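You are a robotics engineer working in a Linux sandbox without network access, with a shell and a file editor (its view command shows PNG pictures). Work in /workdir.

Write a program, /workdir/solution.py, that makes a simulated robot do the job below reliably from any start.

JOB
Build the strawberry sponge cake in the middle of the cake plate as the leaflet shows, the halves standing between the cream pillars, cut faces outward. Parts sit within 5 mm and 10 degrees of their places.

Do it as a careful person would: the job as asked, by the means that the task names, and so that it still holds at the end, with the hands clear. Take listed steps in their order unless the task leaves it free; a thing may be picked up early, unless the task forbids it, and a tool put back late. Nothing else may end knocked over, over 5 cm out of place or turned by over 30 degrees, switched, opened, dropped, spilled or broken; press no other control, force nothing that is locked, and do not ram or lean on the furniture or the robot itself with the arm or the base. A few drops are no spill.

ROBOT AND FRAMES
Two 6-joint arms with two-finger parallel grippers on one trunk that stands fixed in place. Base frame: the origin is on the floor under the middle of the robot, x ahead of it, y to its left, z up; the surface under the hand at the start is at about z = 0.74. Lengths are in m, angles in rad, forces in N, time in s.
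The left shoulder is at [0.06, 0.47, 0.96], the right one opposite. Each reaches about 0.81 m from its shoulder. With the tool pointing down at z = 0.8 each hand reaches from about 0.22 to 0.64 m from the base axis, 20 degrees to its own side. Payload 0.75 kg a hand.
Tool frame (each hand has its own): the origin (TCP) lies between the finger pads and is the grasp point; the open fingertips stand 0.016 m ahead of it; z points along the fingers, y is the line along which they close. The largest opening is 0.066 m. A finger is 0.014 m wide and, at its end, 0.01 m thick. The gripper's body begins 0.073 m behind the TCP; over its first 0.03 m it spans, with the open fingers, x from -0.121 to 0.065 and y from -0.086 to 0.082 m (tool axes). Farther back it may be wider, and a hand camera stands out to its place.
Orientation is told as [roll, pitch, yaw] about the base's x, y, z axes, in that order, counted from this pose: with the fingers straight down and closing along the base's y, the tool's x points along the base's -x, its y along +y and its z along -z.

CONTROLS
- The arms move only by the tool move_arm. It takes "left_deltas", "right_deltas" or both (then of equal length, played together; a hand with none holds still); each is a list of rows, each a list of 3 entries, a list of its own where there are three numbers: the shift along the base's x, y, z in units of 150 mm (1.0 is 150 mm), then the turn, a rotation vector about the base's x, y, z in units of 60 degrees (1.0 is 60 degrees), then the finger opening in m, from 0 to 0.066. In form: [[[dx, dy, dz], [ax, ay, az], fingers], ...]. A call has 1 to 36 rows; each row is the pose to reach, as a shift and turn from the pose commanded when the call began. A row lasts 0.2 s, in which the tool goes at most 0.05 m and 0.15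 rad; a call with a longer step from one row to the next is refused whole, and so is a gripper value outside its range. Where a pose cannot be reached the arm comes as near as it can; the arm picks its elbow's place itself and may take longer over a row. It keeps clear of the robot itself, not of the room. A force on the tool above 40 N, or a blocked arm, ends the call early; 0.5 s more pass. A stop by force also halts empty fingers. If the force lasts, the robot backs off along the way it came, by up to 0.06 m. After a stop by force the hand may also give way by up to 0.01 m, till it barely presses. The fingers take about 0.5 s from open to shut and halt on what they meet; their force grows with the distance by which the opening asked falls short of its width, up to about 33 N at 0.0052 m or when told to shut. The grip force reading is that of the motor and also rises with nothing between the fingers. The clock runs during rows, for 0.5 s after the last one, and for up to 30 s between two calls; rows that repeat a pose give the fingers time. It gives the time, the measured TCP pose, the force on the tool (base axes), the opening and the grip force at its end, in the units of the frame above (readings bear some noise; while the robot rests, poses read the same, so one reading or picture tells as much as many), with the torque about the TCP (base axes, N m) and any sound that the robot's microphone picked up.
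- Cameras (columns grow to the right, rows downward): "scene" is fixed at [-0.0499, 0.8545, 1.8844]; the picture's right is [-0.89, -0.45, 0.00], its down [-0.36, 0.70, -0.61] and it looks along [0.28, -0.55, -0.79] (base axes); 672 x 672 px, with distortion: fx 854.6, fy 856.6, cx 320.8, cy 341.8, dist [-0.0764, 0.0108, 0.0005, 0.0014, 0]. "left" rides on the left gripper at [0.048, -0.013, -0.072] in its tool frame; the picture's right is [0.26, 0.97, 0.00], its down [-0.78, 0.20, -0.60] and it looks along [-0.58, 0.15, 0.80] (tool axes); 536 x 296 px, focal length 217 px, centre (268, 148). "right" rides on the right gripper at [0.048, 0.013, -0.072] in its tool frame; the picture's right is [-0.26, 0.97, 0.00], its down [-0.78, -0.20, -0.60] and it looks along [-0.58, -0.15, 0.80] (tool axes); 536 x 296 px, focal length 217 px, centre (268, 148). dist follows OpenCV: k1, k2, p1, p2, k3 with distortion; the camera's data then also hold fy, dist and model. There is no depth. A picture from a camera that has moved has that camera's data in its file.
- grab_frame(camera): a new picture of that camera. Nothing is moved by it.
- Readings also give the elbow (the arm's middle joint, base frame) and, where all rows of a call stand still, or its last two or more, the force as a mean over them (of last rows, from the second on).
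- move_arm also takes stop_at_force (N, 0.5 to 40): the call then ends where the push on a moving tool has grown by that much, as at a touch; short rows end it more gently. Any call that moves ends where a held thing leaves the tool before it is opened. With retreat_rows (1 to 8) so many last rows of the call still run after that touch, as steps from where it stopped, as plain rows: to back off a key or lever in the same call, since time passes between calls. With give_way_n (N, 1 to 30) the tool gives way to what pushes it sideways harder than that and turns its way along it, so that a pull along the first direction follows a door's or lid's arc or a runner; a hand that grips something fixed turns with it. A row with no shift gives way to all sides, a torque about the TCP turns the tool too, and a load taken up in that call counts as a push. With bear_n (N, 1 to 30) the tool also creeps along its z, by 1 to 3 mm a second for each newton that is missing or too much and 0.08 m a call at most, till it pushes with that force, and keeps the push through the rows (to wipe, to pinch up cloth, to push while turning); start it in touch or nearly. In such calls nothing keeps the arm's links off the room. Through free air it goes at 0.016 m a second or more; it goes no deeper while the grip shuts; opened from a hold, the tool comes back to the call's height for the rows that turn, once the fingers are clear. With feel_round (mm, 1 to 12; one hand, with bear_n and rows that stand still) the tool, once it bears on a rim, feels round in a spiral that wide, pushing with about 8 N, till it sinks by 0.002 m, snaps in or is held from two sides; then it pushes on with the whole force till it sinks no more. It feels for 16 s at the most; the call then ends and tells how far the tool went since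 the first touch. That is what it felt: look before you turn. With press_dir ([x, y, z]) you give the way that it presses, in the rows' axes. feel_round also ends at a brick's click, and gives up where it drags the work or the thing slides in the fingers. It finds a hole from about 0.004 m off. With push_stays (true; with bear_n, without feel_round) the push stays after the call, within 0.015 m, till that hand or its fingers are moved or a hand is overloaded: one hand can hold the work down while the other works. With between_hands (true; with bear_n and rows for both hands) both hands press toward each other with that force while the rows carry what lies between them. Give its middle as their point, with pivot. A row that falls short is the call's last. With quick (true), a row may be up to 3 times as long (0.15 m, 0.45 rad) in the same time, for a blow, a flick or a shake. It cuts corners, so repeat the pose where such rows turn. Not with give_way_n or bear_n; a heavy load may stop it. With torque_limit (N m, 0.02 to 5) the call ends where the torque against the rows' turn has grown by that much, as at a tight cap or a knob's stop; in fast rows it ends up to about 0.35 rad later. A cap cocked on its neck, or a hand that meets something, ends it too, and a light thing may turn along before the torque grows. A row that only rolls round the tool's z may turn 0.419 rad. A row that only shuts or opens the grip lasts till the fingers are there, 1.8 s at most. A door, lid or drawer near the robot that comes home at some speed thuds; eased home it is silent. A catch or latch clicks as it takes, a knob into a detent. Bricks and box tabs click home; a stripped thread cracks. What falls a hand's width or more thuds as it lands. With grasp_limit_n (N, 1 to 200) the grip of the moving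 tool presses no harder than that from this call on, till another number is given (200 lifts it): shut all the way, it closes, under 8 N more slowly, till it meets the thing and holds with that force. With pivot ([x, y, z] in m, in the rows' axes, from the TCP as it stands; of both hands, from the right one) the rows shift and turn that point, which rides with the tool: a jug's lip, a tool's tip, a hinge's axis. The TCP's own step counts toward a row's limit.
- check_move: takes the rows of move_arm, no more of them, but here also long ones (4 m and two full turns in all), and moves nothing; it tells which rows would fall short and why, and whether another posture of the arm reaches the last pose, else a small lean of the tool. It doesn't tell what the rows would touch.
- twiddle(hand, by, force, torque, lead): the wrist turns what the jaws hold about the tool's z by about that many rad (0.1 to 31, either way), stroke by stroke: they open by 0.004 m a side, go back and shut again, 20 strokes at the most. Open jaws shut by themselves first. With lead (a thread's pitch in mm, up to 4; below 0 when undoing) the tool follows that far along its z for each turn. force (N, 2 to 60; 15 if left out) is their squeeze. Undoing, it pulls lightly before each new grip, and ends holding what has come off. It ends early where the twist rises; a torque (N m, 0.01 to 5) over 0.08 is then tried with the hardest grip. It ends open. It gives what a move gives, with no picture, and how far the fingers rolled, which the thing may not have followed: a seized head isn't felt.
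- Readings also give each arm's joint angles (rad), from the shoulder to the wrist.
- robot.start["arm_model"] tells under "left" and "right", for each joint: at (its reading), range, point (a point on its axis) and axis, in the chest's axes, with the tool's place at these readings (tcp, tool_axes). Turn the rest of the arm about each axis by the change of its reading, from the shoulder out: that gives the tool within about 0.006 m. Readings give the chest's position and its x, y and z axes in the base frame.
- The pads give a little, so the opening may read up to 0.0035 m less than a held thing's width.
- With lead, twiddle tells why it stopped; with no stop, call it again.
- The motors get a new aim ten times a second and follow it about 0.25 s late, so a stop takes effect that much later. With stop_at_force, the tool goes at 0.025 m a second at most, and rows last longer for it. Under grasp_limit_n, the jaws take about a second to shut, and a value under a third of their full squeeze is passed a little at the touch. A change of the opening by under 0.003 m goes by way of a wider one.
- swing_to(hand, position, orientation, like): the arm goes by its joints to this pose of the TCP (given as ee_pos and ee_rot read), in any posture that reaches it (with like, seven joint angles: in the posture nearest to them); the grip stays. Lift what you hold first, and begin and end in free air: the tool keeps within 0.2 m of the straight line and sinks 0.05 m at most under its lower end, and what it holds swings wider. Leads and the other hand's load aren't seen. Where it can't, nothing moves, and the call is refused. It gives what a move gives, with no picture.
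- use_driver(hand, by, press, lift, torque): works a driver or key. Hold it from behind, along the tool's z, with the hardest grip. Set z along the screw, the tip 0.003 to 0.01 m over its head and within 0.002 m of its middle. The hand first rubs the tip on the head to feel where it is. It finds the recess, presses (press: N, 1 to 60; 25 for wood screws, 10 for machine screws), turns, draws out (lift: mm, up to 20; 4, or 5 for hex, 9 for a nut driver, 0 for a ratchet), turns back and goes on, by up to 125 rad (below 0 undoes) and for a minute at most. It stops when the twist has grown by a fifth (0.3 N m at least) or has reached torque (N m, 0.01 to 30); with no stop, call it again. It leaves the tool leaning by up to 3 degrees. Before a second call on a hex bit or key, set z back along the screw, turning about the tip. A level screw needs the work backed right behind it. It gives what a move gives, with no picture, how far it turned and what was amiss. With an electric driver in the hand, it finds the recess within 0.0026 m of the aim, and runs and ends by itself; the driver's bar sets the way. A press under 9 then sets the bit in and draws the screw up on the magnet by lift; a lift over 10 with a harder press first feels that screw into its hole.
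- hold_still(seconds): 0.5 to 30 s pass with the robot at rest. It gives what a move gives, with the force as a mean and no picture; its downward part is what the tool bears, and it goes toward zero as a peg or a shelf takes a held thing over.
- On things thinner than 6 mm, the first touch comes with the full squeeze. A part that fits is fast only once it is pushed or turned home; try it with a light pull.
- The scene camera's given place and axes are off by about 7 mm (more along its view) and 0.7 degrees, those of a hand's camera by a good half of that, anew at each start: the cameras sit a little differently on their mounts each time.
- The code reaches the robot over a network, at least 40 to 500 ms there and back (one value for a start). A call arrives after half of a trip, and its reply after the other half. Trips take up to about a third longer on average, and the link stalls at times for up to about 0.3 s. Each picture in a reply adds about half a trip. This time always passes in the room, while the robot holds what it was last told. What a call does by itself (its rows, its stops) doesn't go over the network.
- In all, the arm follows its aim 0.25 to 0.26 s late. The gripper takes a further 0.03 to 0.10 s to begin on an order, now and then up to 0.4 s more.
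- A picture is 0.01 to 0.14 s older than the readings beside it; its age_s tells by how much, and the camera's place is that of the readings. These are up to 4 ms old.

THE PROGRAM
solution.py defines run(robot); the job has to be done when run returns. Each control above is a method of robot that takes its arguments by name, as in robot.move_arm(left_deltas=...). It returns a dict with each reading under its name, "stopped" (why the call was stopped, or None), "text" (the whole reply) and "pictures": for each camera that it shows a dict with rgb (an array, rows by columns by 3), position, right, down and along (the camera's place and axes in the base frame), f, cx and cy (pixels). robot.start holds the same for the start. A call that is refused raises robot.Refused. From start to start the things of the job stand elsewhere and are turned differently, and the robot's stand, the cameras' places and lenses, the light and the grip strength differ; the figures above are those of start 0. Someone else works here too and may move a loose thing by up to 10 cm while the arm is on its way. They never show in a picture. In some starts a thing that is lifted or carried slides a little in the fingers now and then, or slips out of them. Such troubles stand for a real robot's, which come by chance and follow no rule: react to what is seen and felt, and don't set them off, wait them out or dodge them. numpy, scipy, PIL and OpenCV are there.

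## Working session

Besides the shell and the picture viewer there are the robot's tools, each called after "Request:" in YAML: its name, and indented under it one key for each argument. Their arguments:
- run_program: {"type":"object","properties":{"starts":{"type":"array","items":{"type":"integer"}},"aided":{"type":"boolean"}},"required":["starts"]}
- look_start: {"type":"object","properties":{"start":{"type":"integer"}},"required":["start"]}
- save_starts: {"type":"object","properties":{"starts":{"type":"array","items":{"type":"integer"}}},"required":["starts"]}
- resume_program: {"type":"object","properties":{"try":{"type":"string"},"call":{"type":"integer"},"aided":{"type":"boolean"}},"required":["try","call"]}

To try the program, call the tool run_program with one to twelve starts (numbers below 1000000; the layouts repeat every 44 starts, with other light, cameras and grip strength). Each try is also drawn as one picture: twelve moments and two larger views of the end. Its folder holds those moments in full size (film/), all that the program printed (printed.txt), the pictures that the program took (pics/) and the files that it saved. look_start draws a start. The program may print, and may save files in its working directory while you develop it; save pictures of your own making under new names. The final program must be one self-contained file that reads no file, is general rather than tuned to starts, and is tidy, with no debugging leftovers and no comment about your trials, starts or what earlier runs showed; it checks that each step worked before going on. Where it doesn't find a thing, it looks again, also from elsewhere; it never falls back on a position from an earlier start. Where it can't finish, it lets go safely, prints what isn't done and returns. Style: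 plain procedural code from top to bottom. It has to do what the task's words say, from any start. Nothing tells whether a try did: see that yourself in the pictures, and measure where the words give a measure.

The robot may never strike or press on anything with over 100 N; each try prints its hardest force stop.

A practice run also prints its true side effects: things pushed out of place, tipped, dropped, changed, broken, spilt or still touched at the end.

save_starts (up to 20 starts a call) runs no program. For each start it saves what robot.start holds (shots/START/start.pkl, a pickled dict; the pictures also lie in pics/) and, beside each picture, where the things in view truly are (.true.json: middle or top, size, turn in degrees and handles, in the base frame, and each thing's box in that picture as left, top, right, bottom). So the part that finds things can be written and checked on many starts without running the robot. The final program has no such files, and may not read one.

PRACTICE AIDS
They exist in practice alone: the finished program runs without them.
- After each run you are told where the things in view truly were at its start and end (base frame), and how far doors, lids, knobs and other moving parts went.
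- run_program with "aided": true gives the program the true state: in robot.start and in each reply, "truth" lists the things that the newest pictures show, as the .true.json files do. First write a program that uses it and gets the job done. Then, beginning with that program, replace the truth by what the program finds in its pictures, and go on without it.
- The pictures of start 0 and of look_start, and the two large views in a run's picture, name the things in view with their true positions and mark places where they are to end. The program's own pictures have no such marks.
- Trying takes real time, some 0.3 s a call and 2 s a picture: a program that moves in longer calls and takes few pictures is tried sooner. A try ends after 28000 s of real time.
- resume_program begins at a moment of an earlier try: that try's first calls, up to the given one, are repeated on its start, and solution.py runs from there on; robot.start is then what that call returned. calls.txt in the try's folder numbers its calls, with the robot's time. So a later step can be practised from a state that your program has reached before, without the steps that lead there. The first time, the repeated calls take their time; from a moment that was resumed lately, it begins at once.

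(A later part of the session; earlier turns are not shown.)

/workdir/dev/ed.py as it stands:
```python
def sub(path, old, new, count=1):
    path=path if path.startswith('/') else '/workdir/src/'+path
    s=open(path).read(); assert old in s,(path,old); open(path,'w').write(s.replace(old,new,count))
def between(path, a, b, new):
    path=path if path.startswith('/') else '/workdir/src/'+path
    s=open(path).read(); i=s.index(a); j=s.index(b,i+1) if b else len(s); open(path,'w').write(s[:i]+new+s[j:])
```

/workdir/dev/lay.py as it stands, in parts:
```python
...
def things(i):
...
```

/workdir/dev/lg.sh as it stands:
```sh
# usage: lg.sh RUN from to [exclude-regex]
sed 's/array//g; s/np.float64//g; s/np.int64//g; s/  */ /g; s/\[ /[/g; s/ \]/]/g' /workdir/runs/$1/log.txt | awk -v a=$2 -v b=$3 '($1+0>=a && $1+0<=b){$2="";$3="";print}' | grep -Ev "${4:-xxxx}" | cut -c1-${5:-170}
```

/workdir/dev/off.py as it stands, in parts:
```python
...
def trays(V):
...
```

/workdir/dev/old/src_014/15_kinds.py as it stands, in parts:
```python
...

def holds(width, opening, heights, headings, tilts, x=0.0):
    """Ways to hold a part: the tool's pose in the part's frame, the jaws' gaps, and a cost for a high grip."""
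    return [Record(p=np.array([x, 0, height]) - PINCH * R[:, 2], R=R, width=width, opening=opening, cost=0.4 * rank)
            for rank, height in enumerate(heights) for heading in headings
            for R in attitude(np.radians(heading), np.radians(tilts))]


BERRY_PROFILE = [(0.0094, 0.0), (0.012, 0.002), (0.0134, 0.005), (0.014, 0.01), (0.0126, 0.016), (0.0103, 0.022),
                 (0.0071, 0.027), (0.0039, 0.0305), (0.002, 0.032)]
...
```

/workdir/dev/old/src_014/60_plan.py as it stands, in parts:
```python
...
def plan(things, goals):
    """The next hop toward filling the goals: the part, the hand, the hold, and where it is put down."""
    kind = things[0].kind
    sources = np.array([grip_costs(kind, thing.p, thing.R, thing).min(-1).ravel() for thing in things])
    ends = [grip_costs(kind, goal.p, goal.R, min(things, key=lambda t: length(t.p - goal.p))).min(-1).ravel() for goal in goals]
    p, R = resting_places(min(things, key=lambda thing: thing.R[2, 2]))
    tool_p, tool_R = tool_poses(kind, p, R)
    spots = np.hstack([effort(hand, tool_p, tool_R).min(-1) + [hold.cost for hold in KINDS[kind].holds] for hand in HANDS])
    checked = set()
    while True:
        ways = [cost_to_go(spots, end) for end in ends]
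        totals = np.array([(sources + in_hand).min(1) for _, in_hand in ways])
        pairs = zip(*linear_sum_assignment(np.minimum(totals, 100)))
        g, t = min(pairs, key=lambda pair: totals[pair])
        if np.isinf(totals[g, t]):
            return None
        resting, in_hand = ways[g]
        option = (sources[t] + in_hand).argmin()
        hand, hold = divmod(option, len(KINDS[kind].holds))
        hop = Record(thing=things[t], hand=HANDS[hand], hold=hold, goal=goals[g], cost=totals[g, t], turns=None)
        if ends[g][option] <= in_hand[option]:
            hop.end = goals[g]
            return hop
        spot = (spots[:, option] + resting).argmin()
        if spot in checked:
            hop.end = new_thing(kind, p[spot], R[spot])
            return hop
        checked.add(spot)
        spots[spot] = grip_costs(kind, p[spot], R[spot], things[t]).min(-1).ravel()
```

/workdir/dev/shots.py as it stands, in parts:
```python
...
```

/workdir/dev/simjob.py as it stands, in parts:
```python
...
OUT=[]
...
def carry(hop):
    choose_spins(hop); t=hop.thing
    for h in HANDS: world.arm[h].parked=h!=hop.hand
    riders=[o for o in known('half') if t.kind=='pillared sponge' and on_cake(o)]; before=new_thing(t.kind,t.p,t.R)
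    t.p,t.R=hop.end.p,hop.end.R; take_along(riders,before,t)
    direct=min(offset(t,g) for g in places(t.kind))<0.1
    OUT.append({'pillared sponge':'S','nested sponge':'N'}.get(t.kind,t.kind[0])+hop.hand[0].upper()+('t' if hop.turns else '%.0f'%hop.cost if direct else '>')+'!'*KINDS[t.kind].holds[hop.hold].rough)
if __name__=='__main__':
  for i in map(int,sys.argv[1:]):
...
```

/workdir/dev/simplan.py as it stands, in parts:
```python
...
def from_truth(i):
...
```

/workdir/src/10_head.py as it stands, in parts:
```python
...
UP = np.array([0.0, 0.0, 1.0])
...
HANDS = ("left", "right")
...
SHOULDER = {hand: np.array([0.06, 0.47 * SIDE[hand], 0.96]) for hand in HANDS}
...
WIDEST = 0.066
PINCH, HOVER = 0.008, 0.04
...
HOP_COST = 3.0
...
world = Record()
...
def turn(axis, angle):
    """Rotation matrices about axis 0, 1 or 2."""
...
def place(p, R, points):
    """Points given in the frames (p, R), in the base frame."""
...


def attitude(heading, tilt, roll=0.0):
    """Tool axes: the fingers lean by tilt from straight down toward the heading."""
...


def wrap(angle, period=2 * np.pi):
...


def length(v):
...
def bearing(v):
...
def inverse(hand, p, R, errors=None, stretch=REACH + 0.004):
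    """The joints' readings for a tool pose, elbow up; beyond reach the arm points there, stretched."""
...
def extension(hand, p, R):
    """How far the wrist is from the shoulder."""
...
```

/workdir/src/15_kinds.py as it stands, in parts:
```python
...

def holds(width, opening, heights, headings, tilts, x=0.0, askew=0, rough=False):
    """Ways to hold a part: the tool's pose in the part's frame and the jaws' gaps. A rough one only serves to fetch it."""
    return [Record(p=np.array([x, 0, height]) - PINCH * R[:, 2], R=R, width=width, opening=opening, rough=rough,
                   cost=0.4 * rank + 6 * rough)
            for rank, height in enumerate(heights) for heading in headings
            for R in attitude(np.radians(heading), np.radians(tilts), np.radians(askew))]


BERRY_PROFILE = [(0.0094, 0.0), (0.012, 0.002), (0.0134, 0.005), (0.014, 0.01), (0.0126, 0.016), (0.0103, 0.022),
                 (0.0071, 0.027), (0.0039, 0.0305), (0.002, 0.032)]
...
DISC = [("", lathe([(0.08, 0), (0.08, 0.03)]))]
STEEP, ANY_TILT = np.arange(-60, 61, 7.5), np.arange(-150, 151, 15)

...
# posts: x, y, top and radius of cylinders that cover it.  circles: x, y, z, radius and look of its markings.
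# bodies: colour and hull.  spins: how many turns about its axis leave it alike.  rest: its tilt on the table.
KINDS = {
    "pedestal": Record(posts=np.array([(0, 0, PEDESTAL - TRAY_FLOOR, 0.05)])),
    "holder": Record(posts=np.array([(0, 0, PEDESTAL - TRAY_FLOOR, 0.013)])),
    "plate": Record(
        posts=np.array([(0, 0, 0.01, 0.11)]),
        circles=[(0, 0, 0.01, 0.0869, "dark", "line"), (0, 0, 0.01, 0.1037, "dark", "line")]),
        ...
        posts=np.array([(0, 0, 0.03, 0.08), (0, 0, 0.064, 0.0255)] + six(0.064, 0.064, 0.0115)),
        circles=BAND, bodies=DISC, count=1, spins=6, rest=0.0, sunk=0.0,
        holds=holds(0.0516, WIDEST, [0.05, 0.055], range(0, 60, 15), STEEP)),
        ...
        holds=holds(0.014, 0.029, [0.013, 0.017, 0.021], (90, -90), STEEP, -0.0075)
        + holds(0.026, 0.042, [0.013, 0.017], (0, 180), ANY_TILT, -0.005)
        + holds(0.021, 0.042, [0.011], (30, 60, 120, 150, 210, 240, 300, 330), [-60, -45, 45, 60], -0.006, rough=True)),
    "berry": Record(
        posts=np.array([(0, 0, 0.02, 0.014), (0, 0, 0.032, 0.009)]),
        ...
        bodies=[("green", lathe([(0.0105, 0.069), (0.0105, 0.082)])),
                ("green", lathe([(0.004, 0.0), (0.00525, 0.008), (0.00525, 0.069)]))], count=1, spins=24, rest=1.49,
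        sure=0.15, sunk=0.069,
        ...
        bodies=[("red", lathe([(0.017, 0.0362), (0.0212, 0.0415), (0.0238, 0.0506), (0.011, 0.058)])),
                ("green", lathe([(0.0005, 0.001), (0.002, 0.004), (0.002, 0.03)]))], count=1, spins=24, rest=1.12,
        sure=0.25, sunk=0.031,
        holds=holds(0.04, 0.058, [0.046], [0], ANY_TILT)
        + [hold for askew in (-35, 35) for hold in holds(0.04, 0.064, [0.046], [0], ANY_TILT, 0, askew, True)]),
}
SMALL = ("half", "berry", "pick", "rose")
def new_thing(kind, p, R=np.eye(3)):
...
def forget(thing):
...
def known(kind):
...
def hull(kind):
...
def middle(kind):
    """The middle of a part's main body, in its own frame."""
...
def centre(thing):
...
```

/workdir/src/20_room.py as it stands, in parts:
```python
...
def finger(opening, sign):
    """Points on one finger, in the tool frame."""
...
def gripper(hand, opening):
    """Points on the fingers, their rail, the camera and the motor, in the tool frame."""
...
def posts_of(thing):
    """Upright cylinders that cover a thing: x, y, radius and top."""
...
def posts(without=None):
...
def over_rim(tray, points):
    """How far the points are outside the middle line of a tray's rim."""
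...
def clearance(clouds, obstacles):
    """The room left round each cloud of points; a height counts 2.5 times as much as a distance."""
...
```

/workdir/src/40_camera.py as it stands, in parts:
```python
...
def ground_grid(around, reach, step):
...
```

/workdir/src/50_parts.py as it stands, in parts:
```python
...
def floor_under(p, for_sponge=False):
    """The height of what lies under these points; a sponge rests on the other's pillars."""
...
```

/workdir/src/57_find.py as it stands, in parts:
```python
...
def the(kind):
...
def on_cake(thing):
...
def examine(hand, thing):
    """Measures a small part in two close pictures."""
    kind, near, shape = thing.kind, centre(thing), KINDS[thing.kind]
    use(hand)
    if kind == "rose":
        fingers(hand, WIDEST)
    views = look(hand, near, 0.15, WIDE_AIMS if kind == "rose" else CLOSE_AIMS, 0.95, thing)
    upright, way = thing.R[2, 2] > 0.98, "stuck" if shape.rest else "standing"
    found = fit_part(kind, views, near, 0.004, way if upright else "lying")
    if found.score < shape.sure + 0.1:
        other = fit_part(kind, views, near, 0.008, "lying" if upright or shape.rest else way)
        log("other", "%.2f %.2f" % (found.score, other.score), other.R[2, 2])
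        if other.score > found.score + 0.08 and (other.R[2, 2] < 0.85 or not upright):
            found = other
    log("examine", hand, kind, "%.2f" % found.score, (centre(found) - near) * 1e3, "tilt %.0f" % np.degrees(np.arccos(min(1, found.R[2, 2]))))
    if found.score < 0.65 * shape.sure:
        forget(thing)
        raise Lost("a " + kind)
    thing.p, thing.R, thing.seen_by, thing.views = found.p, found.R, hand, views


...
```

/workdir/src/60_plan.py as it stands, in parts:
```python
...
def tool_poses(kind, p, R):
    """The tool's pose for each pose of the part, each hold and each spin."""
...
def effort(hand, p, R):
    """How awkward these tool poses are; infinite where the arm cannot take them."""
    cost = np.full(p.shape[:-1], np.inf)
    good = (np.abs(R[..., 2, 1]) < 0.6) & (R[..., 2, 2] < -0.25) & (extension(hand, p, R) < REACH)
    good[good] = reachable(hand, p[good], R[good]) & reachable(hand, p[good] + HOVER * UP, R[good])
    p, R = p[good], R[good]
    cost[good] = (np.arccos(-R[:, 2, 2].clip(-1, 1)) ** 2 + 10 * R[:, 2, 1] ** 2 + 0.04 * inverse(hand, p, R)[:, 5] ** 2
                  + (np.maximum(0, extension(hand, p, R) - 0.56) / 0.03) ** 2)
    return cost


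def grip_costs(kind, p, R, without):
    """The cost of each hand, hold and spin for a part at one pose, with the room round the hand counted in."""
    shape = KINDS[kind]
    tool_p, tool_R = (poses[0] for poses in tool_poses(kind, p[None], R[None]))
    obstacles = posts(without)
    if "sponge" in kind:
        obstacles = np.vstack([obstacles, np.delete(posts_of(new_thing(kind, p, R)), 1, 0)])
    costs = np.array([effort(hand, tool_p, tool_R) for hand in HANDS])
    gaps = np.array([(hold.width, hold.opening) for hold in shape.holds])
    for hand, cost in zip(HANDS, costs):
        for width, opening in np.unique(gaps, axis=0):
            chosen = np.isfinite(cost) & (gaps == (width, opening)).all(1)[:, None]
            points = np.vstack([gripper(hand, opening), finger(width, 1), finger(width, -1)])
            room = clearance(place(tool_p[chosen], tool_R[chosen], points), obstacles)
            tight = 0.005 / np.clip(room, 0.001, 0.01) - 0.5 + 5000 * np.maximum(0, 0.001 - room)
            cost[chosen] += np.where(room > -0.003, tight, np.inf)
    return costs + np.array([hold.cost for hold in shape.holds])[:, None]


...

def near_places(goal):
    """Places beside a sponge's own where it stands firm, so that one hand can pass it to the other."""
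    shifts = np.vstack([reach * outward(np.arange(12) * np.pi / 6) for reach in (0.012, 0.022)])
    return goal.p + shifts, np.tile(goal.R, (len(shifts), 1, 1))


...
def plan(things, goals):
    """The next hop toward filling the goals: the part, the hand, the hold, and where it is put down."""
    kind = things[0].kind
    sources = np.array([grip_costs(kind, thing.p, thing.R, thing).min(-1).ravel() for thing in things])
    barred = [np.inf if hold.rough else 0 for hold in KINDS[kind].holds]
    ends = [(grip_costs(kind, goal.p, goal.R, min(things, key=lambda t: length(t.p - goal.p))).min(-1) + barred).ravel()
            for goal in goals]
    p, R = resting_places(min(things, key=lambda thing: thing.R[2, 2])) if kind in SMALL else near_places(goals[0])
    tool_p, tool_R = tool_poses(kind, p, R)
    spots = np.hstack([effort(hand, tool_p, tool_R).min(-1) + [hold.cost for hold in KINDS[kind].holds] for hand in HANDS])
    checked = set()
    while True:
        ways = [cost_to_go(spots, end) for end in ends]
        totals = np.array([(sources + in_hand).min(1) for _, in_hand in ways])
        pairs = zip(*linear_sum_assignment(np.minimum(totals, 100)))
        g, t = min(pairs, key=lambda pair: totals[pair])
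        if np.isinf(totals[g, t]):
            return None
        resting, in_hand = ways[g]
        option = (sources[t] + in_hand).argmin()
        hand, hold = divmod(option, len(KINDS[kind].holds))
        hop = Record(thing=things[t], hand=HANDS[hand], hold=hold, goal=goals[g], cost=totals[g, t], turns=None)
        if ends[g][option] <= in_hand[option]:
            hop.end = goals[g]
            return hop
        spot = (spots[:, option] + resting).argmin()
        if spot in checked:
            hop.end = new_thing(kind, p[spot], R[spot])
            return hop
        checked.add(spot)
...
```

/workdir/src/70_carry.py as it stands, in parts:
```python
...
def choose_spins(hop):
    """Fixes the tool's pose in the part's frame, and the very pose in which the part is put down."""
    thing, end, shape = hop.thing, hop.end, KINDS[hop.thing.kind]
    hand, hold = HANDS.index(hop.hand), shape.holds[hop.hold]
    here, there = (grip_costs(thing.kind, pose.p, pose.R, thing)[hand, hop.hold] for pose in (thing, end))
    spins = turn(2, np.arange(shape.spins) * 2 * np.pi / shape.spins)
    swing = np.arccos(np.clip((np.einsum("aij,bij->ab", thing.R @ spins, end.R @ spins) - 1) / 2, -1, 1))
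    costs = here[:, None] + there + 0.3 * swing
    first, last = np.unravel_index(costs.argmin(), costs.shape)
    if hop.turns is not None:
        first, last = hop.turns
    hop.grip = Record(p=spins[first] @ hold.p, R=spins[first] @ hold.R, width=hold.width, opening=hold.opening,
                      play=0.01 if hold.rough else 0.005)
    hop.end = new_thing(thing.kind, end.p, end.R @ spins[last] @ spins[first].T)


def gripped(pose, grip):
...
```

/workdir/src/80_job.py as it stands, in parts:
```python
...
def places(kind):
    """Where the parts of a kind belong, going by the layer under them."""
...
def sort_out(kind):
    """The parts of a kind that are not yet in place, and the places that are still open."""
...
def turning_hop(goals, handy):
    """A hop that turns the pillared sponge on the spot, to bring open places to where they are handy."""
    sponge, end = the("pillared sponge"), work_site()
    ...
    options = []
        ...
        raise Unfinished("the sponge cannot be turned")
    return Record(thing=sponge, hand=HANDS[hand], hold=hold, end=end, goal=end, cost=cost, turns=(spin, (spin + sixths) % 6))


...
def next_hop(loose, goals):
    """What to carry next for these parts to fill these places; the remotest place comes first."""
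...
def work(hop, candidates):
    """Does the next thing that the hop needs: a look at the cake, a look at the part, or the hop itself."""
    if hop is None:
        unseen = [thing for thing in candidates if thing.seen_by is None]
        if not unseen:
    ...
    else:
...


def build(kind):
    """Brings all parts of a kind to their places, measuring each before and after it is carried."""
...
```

```bash
cd /workdir; cat > /tmp/e.py <<'E'
exec(open('/workdir/dev/ed.py').read())
sub('15_kinds.py','(30, 60, 120, 150, 210, 240, 300, 330), [-60, -45, 45, 60], -0.006','range(0, 360, 15), [37.5, 45, 52.5, 60], -0.006')
E
python3 /tmp/e.py; cat > dev/i9.py <<'E'
exec(open('/workdir/dev/simplan.py').read().split("def goals_for")[0])
for i in range(34):
  from_truth(i); forget(the('pillared sponge')); H=known('half')
  for t in H:
    L=min(length((t.p-SHOULDER[h])[:2]) for h in HANDS)
    c=grip_costs('half',t.p,t.R,t)[...,0]
    if c.min()<3: continue
    keep=world.things; world.things=[x for x in keep if x.kind!='half']; c2=grip_costs('half',t.p,t.R,t)[...,0]; world.things=keep
    k=np.unravel_index(c2.argmin(),c2.shape); hold=KINDS['half'].holds[k[1]]
    print(i,t.p,'%.0f'%np.degrees(bearing(t.R[:,0])),'L %.3f'%L,'cost %.1f alone %.1f'%(c.min(),c2.min()),'rough',hold.rough,'w',hold.width,'tilt %.0f'%np.degrees(np.arccos(-hold.R[2,2])), 'back %.3f'%(world.back-t.p[0]))
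from_truth(15); c=the('plate').p; the('nested sponge').p=c+0.074*UP; the('nested sponge').R=np.eye(3); the('pillared sponge').p=c+0.01*UP; the('pillared sponge').R=np.eye(3)
for g in places('berry'):
    C=grip_costs('berry',g.p,g.R,None); tp,tR=tool_poses('berry',g.p[None],g.R[None]); 
    for hi,h in enumerate(HANDS):
        E=effort(h,tp[0],tR[0]); k=np.unravel_index(C[hi].argmin(),C[hi].shape); k2=np.unravel_index(E.argmin(),E.shape)
        print(h,'d %.3f'%length((g.p-SHOULDER[h])[:2]),'cost %.1f'%C[hi].min(),'effort there %.1f best %.1f'%(E[k],E.min()),'tilt %.0f'%np.degrees(np.arccos(-tR[0][k][2,2])),'h',k[0]//21,'off radial %.0f'%np.degrees(bearing(tR[0][k][:,2])-bearing(g.p-SHOULDER[h])),end=' | ')
    print()
E
python3 dev/i9.py
```

```text
1 [0.32 0.31 0.74] -128 L 0.309 cost 3.8 alone 3.8 rough False w 0.014 tilt 8 back 0.371
6 [0.55 0.14 0.74] 134 L 0.591 cost 22.0 alone 22.0 rough False w 0.014 tilt 38 back 0.177
14 [0.7  0.2  0.74] 135 L 0.699 cost 16.9 alone 16.9 rough True w 0.021 tilt 38 back 0.090
15 [0.46 0.51 0.74] -95 L 0.401 cost 4.3 alone 4.3 rough False w 0.014 tilt 0 back 0.322
19 [0.59 0.16 0.74] 83 L 0.616 cost 3.7 alone 3.7 rough False w 0.014 tilt 15 back 0.155
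22 [0.62 0.19 0.74] -10 L 0.621 cost 7.1 alone 7.1 rough False w 0.026 tilt 60 back 0.029
27 [0.38 0.51 0.74] -107 L 0.327 cost 4.3 alone 4.3 rough False w 0.014 tilt 0 back 0.261
29 [0.62 0.11 0.74] 104 L 0.664 cost 8.3 alone 8.3 rough True w 0.021 tilt 38 back 0.124
29 [0.69 0.11 0.74] 130 L 0.722 cost inf alone inf rough False w 0.014 tilt 60 back 0.058
30 [0.68 0.15 0.74] 64 L 0.695 cost 6.9 alone 6.9 rough False w 0.014 tilt 38 back 0.120
31 [0.34 0.47 0.74] 12 L 0.276 cost 4.4 alone 4.4 rough False w 0.014 tilt 0 back 0.359
33 [0.32 0.21 0.74] 133 L 0.374 cost 4.4 alone 4.4 rough False w 0.014 tilt 0 back 0.370
left d 0.741 cost 2.6 effort there 1.4 best 1.2 tilt 60 h 1 off radial 18 | right d 0.822 cost inf effort there inf best inf tilt 150 h 0 off radial 139 | 
left d 0.692 cost 1.1 effort there 0.6 best 0.6 tilt 45 h 1 off radial -14 | right d 0.834 cost inf effort there inf best inf tilt 150 h 0 off radial 135 | 
left d 0.644 cost 0.7 effort there 0.3 best 0.3 tilt 30 h 1 off radial 3 | right d 0.795 cost inf effort there inf best inf tilt 150 h 0 off radial 133 | 
left d 0.650 cost 0.7 effort there 0.3 best 0.3 tilt 30 h 1 off radial -7 | right d 0.741 cost 1.6 effort there 1.2 best 1.2 tilt 60 h 1 off radial 14 | 
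left d 0.702 cost 1.1 effort there 0.6 best 0.6 tilt 45 h 1 off radial 10 | right d 0.727 cost 1.6 effort there 1.2 best 1.1 tilt 60 h 1 off radial -12 | 
left d 0.746 cost 8.2 effort there 1.9 best 1.7 tilt 60 h 1 off radial -23 | right d 0.769 cost 3.1 effort there 2.1 best 2.1 tilt 60 h 0 off radial 6 | 
```

```bash
cd /workdir; cat > dev/i10.py <<'E'
exec(open('/workdir/dev/simjob.py').read().split("if __name__")[0])
from_truth(25); c=the('plate').p; the('nested sponge').p=c+0.074*UP; the('nested sponge').R=np.eye(3); the('pillared sponge').p=c+0.01*UP; the('pillared sponge').R=np.eye(3)
for t in known('half'): forget(t)
for _ in range(4):
    hop=next_hop(*sort_out('berry')); choose_spins(hop); o=''
    for pose in (hop.thing,hop.end):
        p,R=gripped(pose,hop.grip); C=grip_costs('berry',pose.p,pose.R,hop.thing)[HANDS.index(hop.hand),hop.hold].min()
        o+=' %s cost %.1f effort %.1f tilt %.0f q %s |'%(pose.p,C,effort(hop.hand,p[None],R[None])[0],np.degrees(np.arccos(-R[2,2])),inverse(hop.hand,p,R))
    print(hop.hand,'%.1f'%hop.cost,o); hop.thing.p=hop.end.p
E
python3 dev/i10.py
```

```text
right 3.5  [ 0.55 -0.34  0.74] cost 1.7 effort 1.3 tilt 60 q [-0.1   0.91  1.54  1.25  1.14 -2.36] | [0.64 0.   0.84] cost 1.8 effort 1.3 tilt 60 q [ 0.73  1.03  0.86 -0.72  0.28  0.81] |
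right 10.8  [ 0.55 -0.21  0.74] cost 0.3 effort 0.3 tilt 30 q [ 0.5   0.7   1.65 -0.12  0.27  0.18] | [0.46 0.05 0.74] cost 0.3 effort 0.3 tilt 30 q [ 0.99  1.04  0.96 -0.36  0.69  0.69] |
left 13.0  [0.46 0.05 0.74] cost 1.8 effort 1.4 tilt 60 q [-0.67  0.82  1.79 -2.38  0.6   2.72] | [0.67 0.05 0.84] cost 11.2 effort 1.7 tilt 60 q [-0.47  1.08  0.77 -1.03  0.59  1.26] |
right 2.2  [ 0.55 -0.27  0.74] cost 1.2 effort 0.8 tilt 45 q [ 0.14  0.74  1.7   1.28  0.7  -2.09] | [0.58 0.   0.84] cost 1.0 effort 0.6 tilt 45 q [ 0.72  0.91  0.96  0.1   0.49 -0.13] |
```

```bash
cd /workdir; cat > /tmp/e.py <<'E'
exec(open('/workdir/dev/ed.py').read())
sub('15_kinds.py','STEEP, ANY_TILT = np.arange(-60, 61, 7.5), np.arange(-150, 151, 15)','STEEP = np.arange(-60, 61, 7.5)\nANY_TILT = np.r_[-150:-60:15, STEEP, 75:151:15]')
between('60_plan.py','    p, R = p[good], R[good]\n','    return cost','''    p, R = p[good], R[good]
    _, _, _, roll, pitch, spin = inverse(hand, p, R).T
    cost[good] = (np.arccos(-R[:, 2, 2].clip(-1, 1)) ** 2 + 10 * R[:, 2, 1] ** 2 + 0.04 * spin ** 2 + 0.1 * roll ** 2
                  + 3 * np.maximum(0, 0.45 - pitch) + (np.maximum(0, extension(hand, p, R) - 0.56) / 0.03) ** 2)
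''')
E
python3 /tmp/e.py; cat > dev/i11.py <<'E'
exec(open('/workdir/dev/simplan.py').read().split("def goals_for")[0])
for i,xy in ((29,(.69,.11)),(14,(.7,.2)),(6,(.55,.14))):
  from_truth(i); forget(the('pillared sponge')); t=min(known('half'),key=lambda t:length(t.p[:2]-xy))
  world.things=[x for x in world.things if x.kind!='half']
  print(i,t.p,[(x.kind,((x.p-t.p)[:2]*1e3).round()) for x in world.things if length((x.p-t.p)[:2])<0.15 ],'rim %.3f'%over_rim(world.trays[0] if world.trays[0].p[1]>0 else world.trays[1],t.p))
  tp,tR=(a[0,:,0] for a in tool_poses('half',t.p[None],t.R[None]))
  res=[]
  for h in HANDS:
    E=effort(h,tp,tR)
    for k in np.flatnonzero(np.isfinite(E)):
        hold=KINDS['half'].holds[k]; G=gripper(h,hold.opening); cl=place(tp[k],tR[k],G); r=clearance(cl[:,None],posts()); j=r.argmin()
        res.append((-r.min(),h,'E %.1f room %.1f'%(E[k],r.min()*1e3),'rough' if hold.rough else hold.width,'tilt %.0f head %.0f'%(np.degrees(np.arccos(-tR[k,2,2])),np.degrees(bearing(tR[k,:,2]))),'pt',G[j],(cl[j]-t.p)*1e3))
  for r in sorted(res,key=lambda r:r[0])[:4]: print('   ',*r[1:])
  if not res:
    h='left'; k=np.argsort(extension(h,tp,tR)); 
    for j in k[:400]:
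        if extension(h,tp[j],tR[j])<0.6 and tR[j,2,2]<-0.25 and abs(inverse(h,tp[j],tR[j])[5])<2: print('tilt %.0f head %.0f'%(np.degrees(np.arccos(-tR[j,2,2])),np.degrees(bearing(tR[j,:,2]))),'%.3f'%extension(h,tp[j],tR[j]),inverse(h,tp[j],tR[j]))
E
python3 dev/i11.py
```

```text
29 [0.69 0.11 0.74] [('pedestal', array([-52., 103.]))] rim -0.035
    left E 1.7 room -6.1 rough tilt 52 head -20 pt [ 0.03  0.05 -0.05] [-39.33  61.14  24.09]
    left E 1.7 room -22.0 0.026 tilt 60 head -50 pt [ 0.07 -0.   -0.1 ] [-76.89  90.08  13.21]
    left E 1.6 room -106.2 0.026 tilt 60 head -50 pt [-0.13 -0.03 -0.09] [-70.85 131.1  -42.49]
14 [0.7  0.2  0.74] [('pedestal', array([-20., 117.])), ('holder', array([-121.,   18.])), ('pick', array([-121.,   18.]))] rim -0.021
    left E 1.0 room 2.0 rough tilt 45 head -0 pt [-0.01 -0.02  0.02] [ 13.86 -25.4    8.59]
    left E 1.1 room 2.0 rough tilt 52 head -0 pt [ 0.   -0.02  0.02] [ 10.99 -25.4    5.83]
    left E 0.9 room 0.5 rough tilt 38 head -15 pt [ 0.01 -0.02  0.01] [ -6.42 -23.92   5.75]
    left E 1.0 room -0.1 rough tilt 45 head -15 pt [ 0.01 -0.02  0.  ] [-10.25 -23.32   7.6 ]
6 [0.55 0.14 0.74] [('pedestal', array([ 67., 110.])), ('holder', array([-35.,  13.])), ('pick', array([-37.,  13.]))] rim -0.026
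    left E 0.5 room 0.0 0.026 tilt 8 head -46 pt [-0.03  0.03 -0.06] [-41.58   4.19  82.75]
    left E 0.1 room 0.0 0.026 tilt 8 head -46 pt [ 0.03 -0.03 -0.06] [-41.58   4.19  82.75]
    left E 0.5 room -0.4 0.026 tilt 8 head -46 pt [0.01 0.02 0.02] [ -9.41 -24.61   5.24]
    left E 0.1 room -0.4 0.026 tilt 8 head -46 pt [-0.01 -0.02  0.02] [ -9.41 -24.61   5.24]
```

```bash
cd /workdir; cat > /tmp/e.py <<'E'
exec(open('/workdir/dev/ed.py').read())
sub('15_kinds.py','holds(0.026, 0.042,','holds(0.026, 0.039,')
sub('15_kinds.py','holds(0.021, 0.042,','holds(0.021, 0.037,')
sub('60_plan.py','room > -0.003','room > -0.007')
E
python3 /tmp/e.py; (python3 dev/simjob.py 15 25 29 22 > /tmp/a.txt 2>&1 &  python3 dev/simjob.py 6 14 26 19 > /tmp/b.txt 2>&1; wait); cat /tmp/a.txt /tmp/b.txt
```

```text
15 0.69 0.78 SL1 SL> hL1 hL2 hL2 SLt hL3 SLt hL> hL2 SLt hL> hL2 SL4 NR> NL2 bR5 bR> bL3 bR3 bR> bL2 bR3 bR> bL1 pL2 47s
25 0.69 0.76 SL1 SL> hL1 hL2 hL2 SLt hL2 SLt hL3 SLt hL> hL2 SL4 NR6 bR4 bR> bL3 bR2 bR> bL2 bR3 bR> bL1 pL2 54s
29 0.75 0.58 SL> SR0 hR2 hL> hR0 hL> hR1 SRt hL> hR0 hL> hR0 SRt hL>! hR0 NR0 bR1 bR1 bR1 bR1 bR1 bR1 pL3 57s
22 0.59 0.61 SL0 hL0 hL0 hL2 hL> hR1 SLt hL5 hL> hL2 NR1 bR1 bR1 bR2 bR1 bR1 bR1 pL1 59s
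6 0.68 0.59 SL1 SR> hL1 hL1 hL2 SRt hL3 hL4 SLt hL> hL2 SR1 NR1 bR2 bR1 bR1 bR1 bR1 bR1 pL2 79s
14 0.69 0.69 SL1 SR> hL1 hL2 hL2 SLt hL3 SLt hL3 SLt hL> hL2 SR3 NR2 bR3 bR3 bR2 bR2 bR3 bR1 pL2 34s
26 0.72 0.69 SL3 SR> hL4 hL4 SLt hL4 hL4 SLt hL4 SLt hL> hL4 SR3 NR2 bR3 bR4 bR2 bR2 bR2 bR1 pL3 47s
19 0.69 0.60 SL1 SR> hL1 hL1 SRt hL1 hL2 SRt hL2 hL5 SR1 NR1 bR2 bR1 bR1 bR1 bR1 bR1 pL2 47s
```

```bash
cd /workdir; cat > dev/simrose.py <<'E'
exec(open('/workdir/dev/simjob.py').read().split("if __name__")[0])
def finish(i):
    from_truth(i); c=the('plate').p
    for k,z in (('pillared sponge',0.01),('nested sponge',0.074)): the(k).p=c+z*UP; the(k).R=np.eye(3)
    world.things=[t for t in world.things if t.kind not in SMALL]
    for k in ('berry','pick'): world.things+=places(k)
def lay_rose(xy,tilt,yaw):
    R=turn(2,np.radians(yaw))@turn(1,np.radians(tilt)); pts=hull('rose')-middle('rose'); p=np.r_[xy,0.0]; p[2]=floor_under(p)
    world.things.append(new_thing('rose',p-R@middle('rose')-(pts@R[2]).min()*UP,R))
if __name__=='__main__':
  dice=np.random.default_rng(int(sys.argv[1]))
  for n in range(int(sys.argv[2])):
    i=dice.integers(34); finish(i)
    while True:
        xy=np.array([dice.uniform(world.front+0.02,world.back-0.035),dice.uniform(-0.62,0.62)]); d=min(length(xy-SHOULDER[h][:2]) for h in HANDS)
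        if d<0.74 and (length(posts()[:,:2]-xy)-posts()[:,2]).min()>0.04 and min(abs(over_rim(t,np.r_[xy,0])) for t in world.trays)>0.025 and (d>0.6 or n%3==0): break
    tilt,yaw=dice.choice([64,64,87,151,180]),dice.uniform(-180,180); lay_rose(xy,tilt,yaw); OUT.clear(); t0=time.time()
    try: build('rose')
    except Unfinished as e: OUT.append('FAIL')
    print(i,xy,'d %.2f back %.2f'%(d,world.back-xy[0]),tilt,'%.0f'%yaw,*OUT,'%.0fs'%(time.time()-t0),flush=True)
E
(timeout 280 python3 dev/simrose.py 1 18 > /tmp/a.txt 2>&1 &  timeout 280 python3 dev/simrose.py 2 18 > /tmp/b.txt 2>&1; wait); cat /tmp/a.txt /tmp/b.txt
```

```text
16 [0.45 0.41] d 0.40 back 0.23 87 -33 rL1 8s
21 [ 0.64 -0.24] d 0.62 back 0.10 87 -17 rR> rR1 10s
33 [0.65 0.57] d 0.60 back 0.04 64 81 rL2 7s
9 [ 0.42 -0.42] d 0.36 back 0.27 87 169 rR3 7s
14 [0.69 0.14] d 0.71 back 0.11 87 150 rL2 4s
14 [ 0.69 -0.38] d 0.64 back 0.11 64 109 rR2 4s
12 [0.61 0.47] d 0.55 back 0.08 64 -10 rL3 7s
20 [0.62 0.2 ] d 0.62 back 0.07 64 -92 rL> rL1 8s
23 [0.65 0.16] d 0.67 back 0.04 151 70 rL> rR1 49s
20 [ 0.5 -0.6] d 0.46 back 0.20 87 -2 rR1 5s
20 [0.65 0.05] d 0.72 back 0.05 180 99 FAIL 3s
2 [ 0.62 -0.1 ] d 0.67 back 0.08 87 -150 rR>! rR1 9s
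30 [ 0.63 -0.58] d 0.58 back 0.16 180 111 FAIL 19s
30 [ 0.74 -0.19] d 0.74 back 0.05 151 92 FAIL 3s
14 [0.61 0.15] d 0.64 back 0.18 64 -90 rL3 4s
17 [0.41 0.6 ] d 0.38 back 0.32 64 -179 rL1 6s
9 [0.63 0.02] d 0.73 back 0.06 64 -71 FAIL 4s
7 [0.64 0.24] d 0.62 back 0.05 64 120 rL1 7s
28 [0.53 0.39] d 0.48 back 0.27 64 -147 rL1 5s
11 [ 0.58 -0.04] d 0.68 back 0.06 151 70 FAIL 5s
23 [0.65 0.6 ] d 0.60 back 0.05 64 -92 rL2 8s
27 [ 0.42 -0.33] d 0.39 back 0.22 87 -156 rR2 7s
6 [ 0.67 -0.18] d 0.68 back 0.06 64 52 rR> rR1 9s
5 [ 0.53 -0.02] d 0.65 back 0.06 64 57 rR> rR1 11s
18 [0.53 0.34] d 0.49 back 0.05 87 -133 rL2 8s
12 [0.61 0.2 ] d 0.61 back 0.09 180 -100 FAIL 30s
18 [0.54 0.09] d 0.61 back 0.04 180 103 FAIL 56s
31 [0.38 0.29] d 0.37 back 0.32 64 -68 rL1 7s
4 [ 0.68 -0.55] d 0.62 back 0.07 64 -36 rR4 6s
15 [ 0.69 -0.52] d 0.63 back 0.09 64 -97 rR5 6s
16 [ 0.46 -0.42] d 0.41 back 0.21 64 -17 rR1 7s
11 [0.57 0.09] d 0.63 back 0.08 64 121 rL1 6s
32 [0.66 0.6 ] d 0.61 back 0.04 151 -60 rL>! rL1 46s
27 [0.42 0.17] d 0.47 back 0.22 180 102 FAIL 36s
20 [ 0.6  -0.01] d 0.71 back 0.10 87 16 rR>! rR1 7s
```

```bash
cd /workdir; cat > /tmp/e.py <<'E'
exec(open('/workdir/dev/ed.py').read())
between('15_kinds.py','def holds','BERRY_PROFILE','''def holds(width, opening, heights, headings, tilts, x=0.0):
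    """Ways to hold a part: the tool's pose in the part's frame, the jaws' gaps, and a cost for a high grip."""
    return [Record(p=np.array([x, 0, height]) - PINCH * R[:, 2], R=R, width=width, opening=opening, cost=0.4 * rank)
            for rank, height in enumerate(heights) for heading in headings
            for R in attitude(np.radians(heading), np.radians(tilts))]


''')
between('15_kinds.py','''
        + holds(0.021''','''
    "berry"''','),')
between('15_kinds.py','''
        + [hold for askew''','''
}''','),')
s=open('/workdir/src/15_kinds.py').read()
s=s.replace('spins=6, rest=0.0,','spins=6,').replace('rest=0.0','rests=[0.0]').replace('rest=1.49','rests=[1.49]').replace('rest=1.12','rests=[1.12, 1.52]').replace('rest: its tilt on the table.','rests: its tilts on the table.')
open('/workdir/src/15_kinds.py','w').write(s)
sub('57_find.py','"stuck" if shape.rest else','"stuck" if shape.sunk else'); sub('57_find.py','upright or shape.rest else','upright or shape.sunk else')
between('60_plan.py','def grip_costs','def near_places','''def pose_costs(hand, p, R, width, opening, obstacles):
    """The effort of gripping at these tool poses, with the room round the hand counted in."""
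    cost = effort(hand, p, R)
    good = np.isfinite(cost)
    points = np.vstack([gripper(hand, opening), finger(width, 1), finger(width, -1)])
    room = clearance(place(p[good], R[good], points), obstacles)
    tight = 0.005 / np.clip(room, 0.001, 0.01) - 0.5 + 5000 * np.maximum(0, 0.001 - room)
    cost[good] += np.where(room > -0.007, tight, np.inf)
    return cost


def grip_costs(kind, p, R, without):
    """The cost of each hand, hold and spin for a part at one pose."""
    shape = KINDS[kind]
    tool_p, tool_R = (poses[0] for poses in tool_poses(kind, p[None], R[None]))
    obstacles = posts(without)
    if "sponge" in kind:
        obstacles = np.vstack([obstacles, np.delete(posts_of(new_thing(kind, p, R)), 1, 0)])
    gaps = np.array([(hold.width, hold.opening) for hold in shape.holds])
    costs = np.zeros((len(HANDS),) + tool_p.shape[:2])
    for width, opening in np.unique(gaps, axis=0):
        chosen = gaps[:, 0] == width
        costs[:, chosen] = [pose_costs(hand, tool_p[chosen], tool_R[chosen], width, opening, obstacles) for hand in HANDS]
    return costs + np.array([hold.cost for hold in shape.holds])[:, None]


def free_spots(thing):
    """Points on the table and the trays with room for a small part, the roomiest first."""
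    grid = ground_grid(np.array([(world.front + world.back) / 2, 0, 0]), ((world.back - world.front) / 2, 0.6), 0.01).reshape(-1, 3)
    grid[:, 2] = floor_under(grid)
    room = np.minimum(grid[:, 0] - world.front, world.back - grid[:, 0]) - 0.015
    for tray in world.trays:
        room = np.minimum(room, np.abs(over_rim(tray, grid)) + 0.005)
    for x, y, radius, _ in posts(thing):
        room = np.minimum(room, length(grid[:, :2] - (x, y)) - radius)
    room -= length(hull(thing.kind) - middle(thing.kind)).max() + 0.003
    spots = []
    while room.max() > 0:
        spots.append(grid[room.argmax()])
        room[length(grid - spots[-1]) < 0.045] = 0
    return np.reshape(spots, (-1, 3))


def resting_places(thing):
    """Poses in which a small part can be put down for a new grip."""
    kind, spots = thing.kind, free_spots(thing)
    tilts = list(turn(1, KINDS[kind].rests)) + [thing.R] * bool(thing.R[2, 2] < 0.9 and not KINDS[kind].sunk)
    yaws = np.arange(1 if kind == "berry" and len(tilts) == 1 else 12) * np.pi / 6
    R = np.vstack([turn(2, yaws) @ tilt for tilt in tilts])
    feet = -R @ middle(kind) - (R[:, 2] @ (hull(kind) - middle(kind)).T).min(-1)[:, None] * UP
    return (spots[:, None] + feet).reshape(-1, 3), np.tile(R, (len(spots), 1, 1))


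''')
sub('60_plan.py','''    barred = [np.inf if hold.rough else 0 for hold in KINDS[kind].holds]
    ends = [(grip_costs(kind, goal.p, goal.R, min(things, key=lambda t: length(t.p - goal.p))).min(-1) + barred).ravel()
            for goal in goals]
''','''    ends = [grip_costs(kind, goal.p, goal.R, min(things, key=lambda t: length(t.p - goal.p))).min(-1).ravel() for goal in goals]
''')
sub('60_plan.py','cost=totals[g, t], turns=None)','cost=totals[g, t], turns=None, grip=None)')
sub('80_job.py','turns=(spin, (spin + sixths) % 6))','turns=(spin, (spin + sixths) % 6),\n                  grip=None)')
open('/workdir/src/60_plan.py','a').write('''

def fetch(thing):
    """A hop that brings a small part nearer, held anyhow, for when no proper hold gets at it."""
    headings, tilts = np.radians(np.meshgrid(np.arange(0, 360, 10), STEEP[STEEP >= 0]))
    R, here = attitude(headings, tilts), centre(thing)
    width = 2 * length((KINDS[thing.kind].bodies[0][1] - middle(thing.kind))[:, :2]).max() - 0.008
    opening, spots, options = min(WIDEST, width + 0.016), free_spots(thing), []
    for hand in HANDS:
        taking = pose_costs(hand, here - PINCH * R[..., 2], R, width, opening, posts(thing)) + 3 * (R[..., 1] @ thing.R[:, 2]) ** 2
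        for spot in spots[length((spots - SHOULDER[hand])[:, :2]) < 0.57][:5]:
            there = spot + (here[2] - floor_under(here)) * UP
            leaving = pose_costs(hand, there - PINCH * R[..., 2], R, width, opening, posts(thing))
            swing = wrap(headings[:, None] - headings[..., None])
            costs = taking[..., None] + leaving[:, None] + 0.3 * np.abs(swing)
            best = np.unravel_index(costs.argmin(), costs.shape)
            options.append((costs[best], hand, R[best[:2]], there, turn(2, swing[best])))
    cost, hand, R, there, swing = min(options, key=lambda option: option[0])
    grip = Record(p=middle(thing.kind) - PINCH * thing.R.T @ R[:, 2], R=thing.R.T @ R, width=width, opening=opening, play=0.8 * width)
    end = new_thing(thing.kind, there + swing @ (thing.p - here), swing @ thing.R)
    return Record(thing=thing, hand=hand, grip=grip, end=end, goal=None, cost=cost + 4 * HOP_COST, turns=None)
''')
sub('70_carry.py',''',
                      play=0.01 if hold.rough else 0.005)''',', play=0.005)')
sub('70_carry.py','''    choose_spins(hop)
    thing, hand, sunk''','''    if hop.grip is None:
        choose_spins(hop)
    thing, hand, sunk''')
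sub('80_job.py','''    if hop is None:
        unseen''','''    if candidates[0].kind in SMALL and (hop is None or hop.cost > 4 * HOP_COST and hop.thing.kind in SMALL):
        others = [fetch(thing) for thing in candidates if not on_cake(thing)]
        hop = min([other for other in [hop] + others if other and other.cost < np.inf], key=lambda other: other.cost, default=None)
    if hop is None:
        unseen''')
sub('/workdir/dev/simjob.py',"    choose_spins(hop); t=hop.thing","    rough=hop.grip is not None\n    if not rough: choose_spins(hop)\n    t=hop.thing")
sub('/workdir/dev/simjob.py',"KINDS[t.kind].holds[hop.hold].rough","rough")
E
python3 /tmp/e.py; sed -n '/"half": Record/,/^}/p' src/15_kinds.py | head -24; (timeout 400 python3 dev/simrose.py 1 18 > /tmp/a.txt 2>&1 &  timeout 400 python3 dev/simrose.py 2 18 > /tmp/b.txt 2>&1; wait); cat /tmp/a.txt /tmp/b.txt | grep -v 'rL. [0-9]*s$' | grep -v ' [-0-9]* rR. [0-9]*s$';  grep -c . /tmp/a.txt /tmp/b.txt; grep '>' /tmp/a.txt /tmp/b.txt | grep -v FAIL
```

```text
    "half": Record(
        posts=np.array([(-0.007, 0, 0.032, 0.008), (-0.005, 0.008, 0.022, 0.007), (-0.005, -0.008, 0.022, 0.007)]),
        bodies=[("red", lathe(BERRY_PROFILE, np.linspace(0.5, 1.5, 9) * np.pi) * (1.1, 1, 1))], count=6, spins=1, rests=[0.0],
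        sure=0.4, sunk=0.0,
        holds=holds(0.014, 0.029, [0.013, 0.017, 0.021], (90, -90), STEEP, -0.0075)
        + holds(0.026, 0.039, [0.013, 0.017], (0, 180), ANY_TILT, -0.005)),
    "berry": Record(
        posts=np.array([(0, 0, 0.02, 0.014), (0, 0, 0.032, 0.009)]),
        bodies=[("red", lathe(BERRY_PROFILE))], count=6, spins=24, rests=[0.0], sure=0.4, sunk=0.0,
        holds=holds(0.027, 0.042, [0.015, 0.019], [0], ANY_TILT)),
    "pick": Record(
        posts=np.array([(0, 0, z, 0.006) for z in (0.005, 0.02, 0.035, 0.05)] + [(0, 0, 0.082, 0.0105)]),
        bodies=[("green", lathe([(0.0105, 0.069), (0.0105, 0.082)])),
                ("green", lathe([(0.004, 0.0), (0.00525, 0.008), (0.00525, 0.069)]))], count=1, spins=24, rests=[1.49],
        sure=0.15, sunk=0.069,
        holds=holds(0.0203, 0.036, [0.08], [0], ANY_TILT)),
    "rose": Record(
        posts=np.array([(0, 0, z, 0.003) for z in (0.002, 0.01, 0.018, 0.026)] + [(0, 0, 0.046, 0.021)]),
        bodies=[("red", lathe([(0.017, 0.0362), (0.0212, 0.0415), (0.0238, 0.0506), (0.011, 0.058)])),
                ("green", lathe([(0.0005, 0.001), (0.002, 0.004), (0.002, 0.03)]))], count=1, spins=24, rests=[1.12, 1.52],
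        sure=0.25, sunk=0.031,
        holds=holds(0.04, 0.058, [0.046], [0], ANY_TILT)),
}
21 [ 0.64 -0.24] d 0.62 back 0.10 87 -17 rR> rR1 3s
23 [0.65 0.16] d 0.67 back 0.04 151 70 rL>! rL> rR2 7s
20 [0.65 0.05] d 0.72 back 0.05 180 99 FAIL 2s
2 [ 0.62 -0.1 ] d 0.67 back 0.08 87 -150 rR>! rR1 4s
30 [ 0.63 -0.58] d 0.58 back 0.16 180 111 rR> rR1 7s
30 [ 0.74 -0.19] d 0.74 back 0.05 151 92 FAIL 2s
9 [0.63 0.02] d 0.73 back 0.06 64 -71 FAIL 2s
11 [ 0.58 -0.04] d 0.68 back 0.06 151 70 rR>! rR> rR1 15s
6 [ 0.67 -0.18] d 0.68 back 0.06 64 52 rR> rR1 3s
5 [ 0.53 -0.02] d 0.65 back 0.06 64 57 rR> rR1 4s
20 [ 0.6  -0.01] d 0.71 back 0.10 87 16 rR>! rR2 6s
/tmp/a.txt:18
/tmp/b.txt:18
/tmp/a.txt:21 [ 0.64 -0.24] d 0.62 back 0.10 87 -17 rR> rR1 3s
/tmp/a.txt:20 [0.62 0.2 ] d 0.62 back 0.07 64 -92 rL> rL1 3s
/tmp/a.txt:23 [0.65 0.16] d 0.67 back 0.04 151 70 rL>! rL> rR2 7s
/tmp/a.txt:2 [ 0.62 -0.1 ] d 0.67 back 0.08 87 -150 rR>! rR1 4s
/tmp/a.txt:30 [ 0.63 -0.58] d 0.58 back 0.16 180 111 rR> rR1 7s
/tmp/b.txt:11 [ 0.58 -0.04] d 0.68 back 0.06 151 70 rR>! rR> rR1 15s
/tmp/b.txt:6 [ 0.67 -0.18] d 0.68 back 0.06 64 52 rR> rR1 3s
/tmp/b.txt:5 [ 0.53 -0.02] d 0.65 back 0.06 64 57 rR> rR1 4s
/tmp/b.txt:12 [0.61 0.2 ] d 0.61 back 0.09 180 -100 rL> rL1 15s
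/tmp/b.txt:18 [0.54 0.09] d 0.61 back 0.04 180 103 rL> rL1 23s
/tmp/b.txt:32 [0.66 0.6 ] d 0.61 back 0.04 151 -60 rL>! rL> rL1 14s
/tmp/b.txt:27 [0.42 0.17] d 0.47 back 0.22 180 102 rL> rL1 17s
/tmp/b.txt:20 [ 0.6  -0.01] d 0.71 back 0.10 87 16 rR>! rR2 6s
/tmp/b.txt:18 [0.54 0.1 ] d 0.61 back 0.04 180 150 rL> rL1 18s
```

```bash
cd /workdir; python3 dev/shots.py 014_start0 | tr ' ' '\n' | tail -22 | tr '\n' ' '; sh dev/lg.sh 014_start0 700 2000 'counts|sight' 220 | tail -14
```

```text
116:berry@794 117:berry@801 118:after_ber@824 119:after_ber@825 120:berry@831 121:after_ber@854 122:after_ber@860 123:berry@865 124:berry@867 125:berry@872 126:after_ber@896 127:after_ber@898 128:pick@909 129:pick@912 130:pick@916 131:pick@918 132:pick@923 133:pick@936 134:after_pic@948 135:after_pic@950 136:after_pic@954 137:after_pic@956 891.6   put miss [-0.3 -0.6 -1.6] [-0.2 0.3 -0.1] gap 26.5 force [4.3, 4.5, 7.3] tilt 30 [-1.2 -0.6 -1.7] [-1.3 1.2 -0.3] [-0.6 -0.6 -0.9]
898.0   examine right berry 0.54 [0.1 1.5 0.] tilt 0
898.0   OFFSET 0.29
898.0   plan pick left 1.2 [485. 266.1 746.4] [460.2 0.1 791.] None
912.1   plan pick left 1.2 [485. 266.1 746.4] [459.2 1.1 791.] None
917.6   examine left pick 0.36 [0.1 -0.4 -0.4] tilt 0
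917.6   plan pick left 1.2 [485.1 265.7 746.] [459.2 1.1 791.] None
922.8   confirm 0.38 [0.1 -0.2 0.] [0. 0. 0.]
929.7   grasp left pick miss [-0.3 -0.6 -0.4] gap 19.8 moved [-0.7 0.9 -1.7] tilt 15 h 88 [-0.6 -0.8 -0.4] [-0.2 0.6 0.5]
943.6   put miss [-0.8 0. -5.1] [0.2 0.4 -0.1] gap 19.9 force [0.5, -0.9, 4.1] tilt 15 [-2.3 1.2 -3.3] [1. -0.8 4.9] [-0.3 -0.7 3.4]
949.8   examine left pick 0.28 [1.5 -0.3 -1.4] tilt 0
949.8   OFFSET 0.31
956.0   examine left rose 0.35 [1.4 -1.1 -1.2] tilt 65
962.5   END [('plate', ([457.5, -0.7, 740.]), 0), ('rose', ([652.4, -64.2, 739.]), -160), ('half', ([519.5, -32.3, 780.]), -30), ('half', ([459. , -69.7, 780.]), -88), ('half', ([517.5, 37.6, 780.]), 28), ('half', ([399.
```

```bash
cd /workdir; python3 dev/shots.py 014_start0 132 133 134 135 136 137
```

```text
(no output)
```

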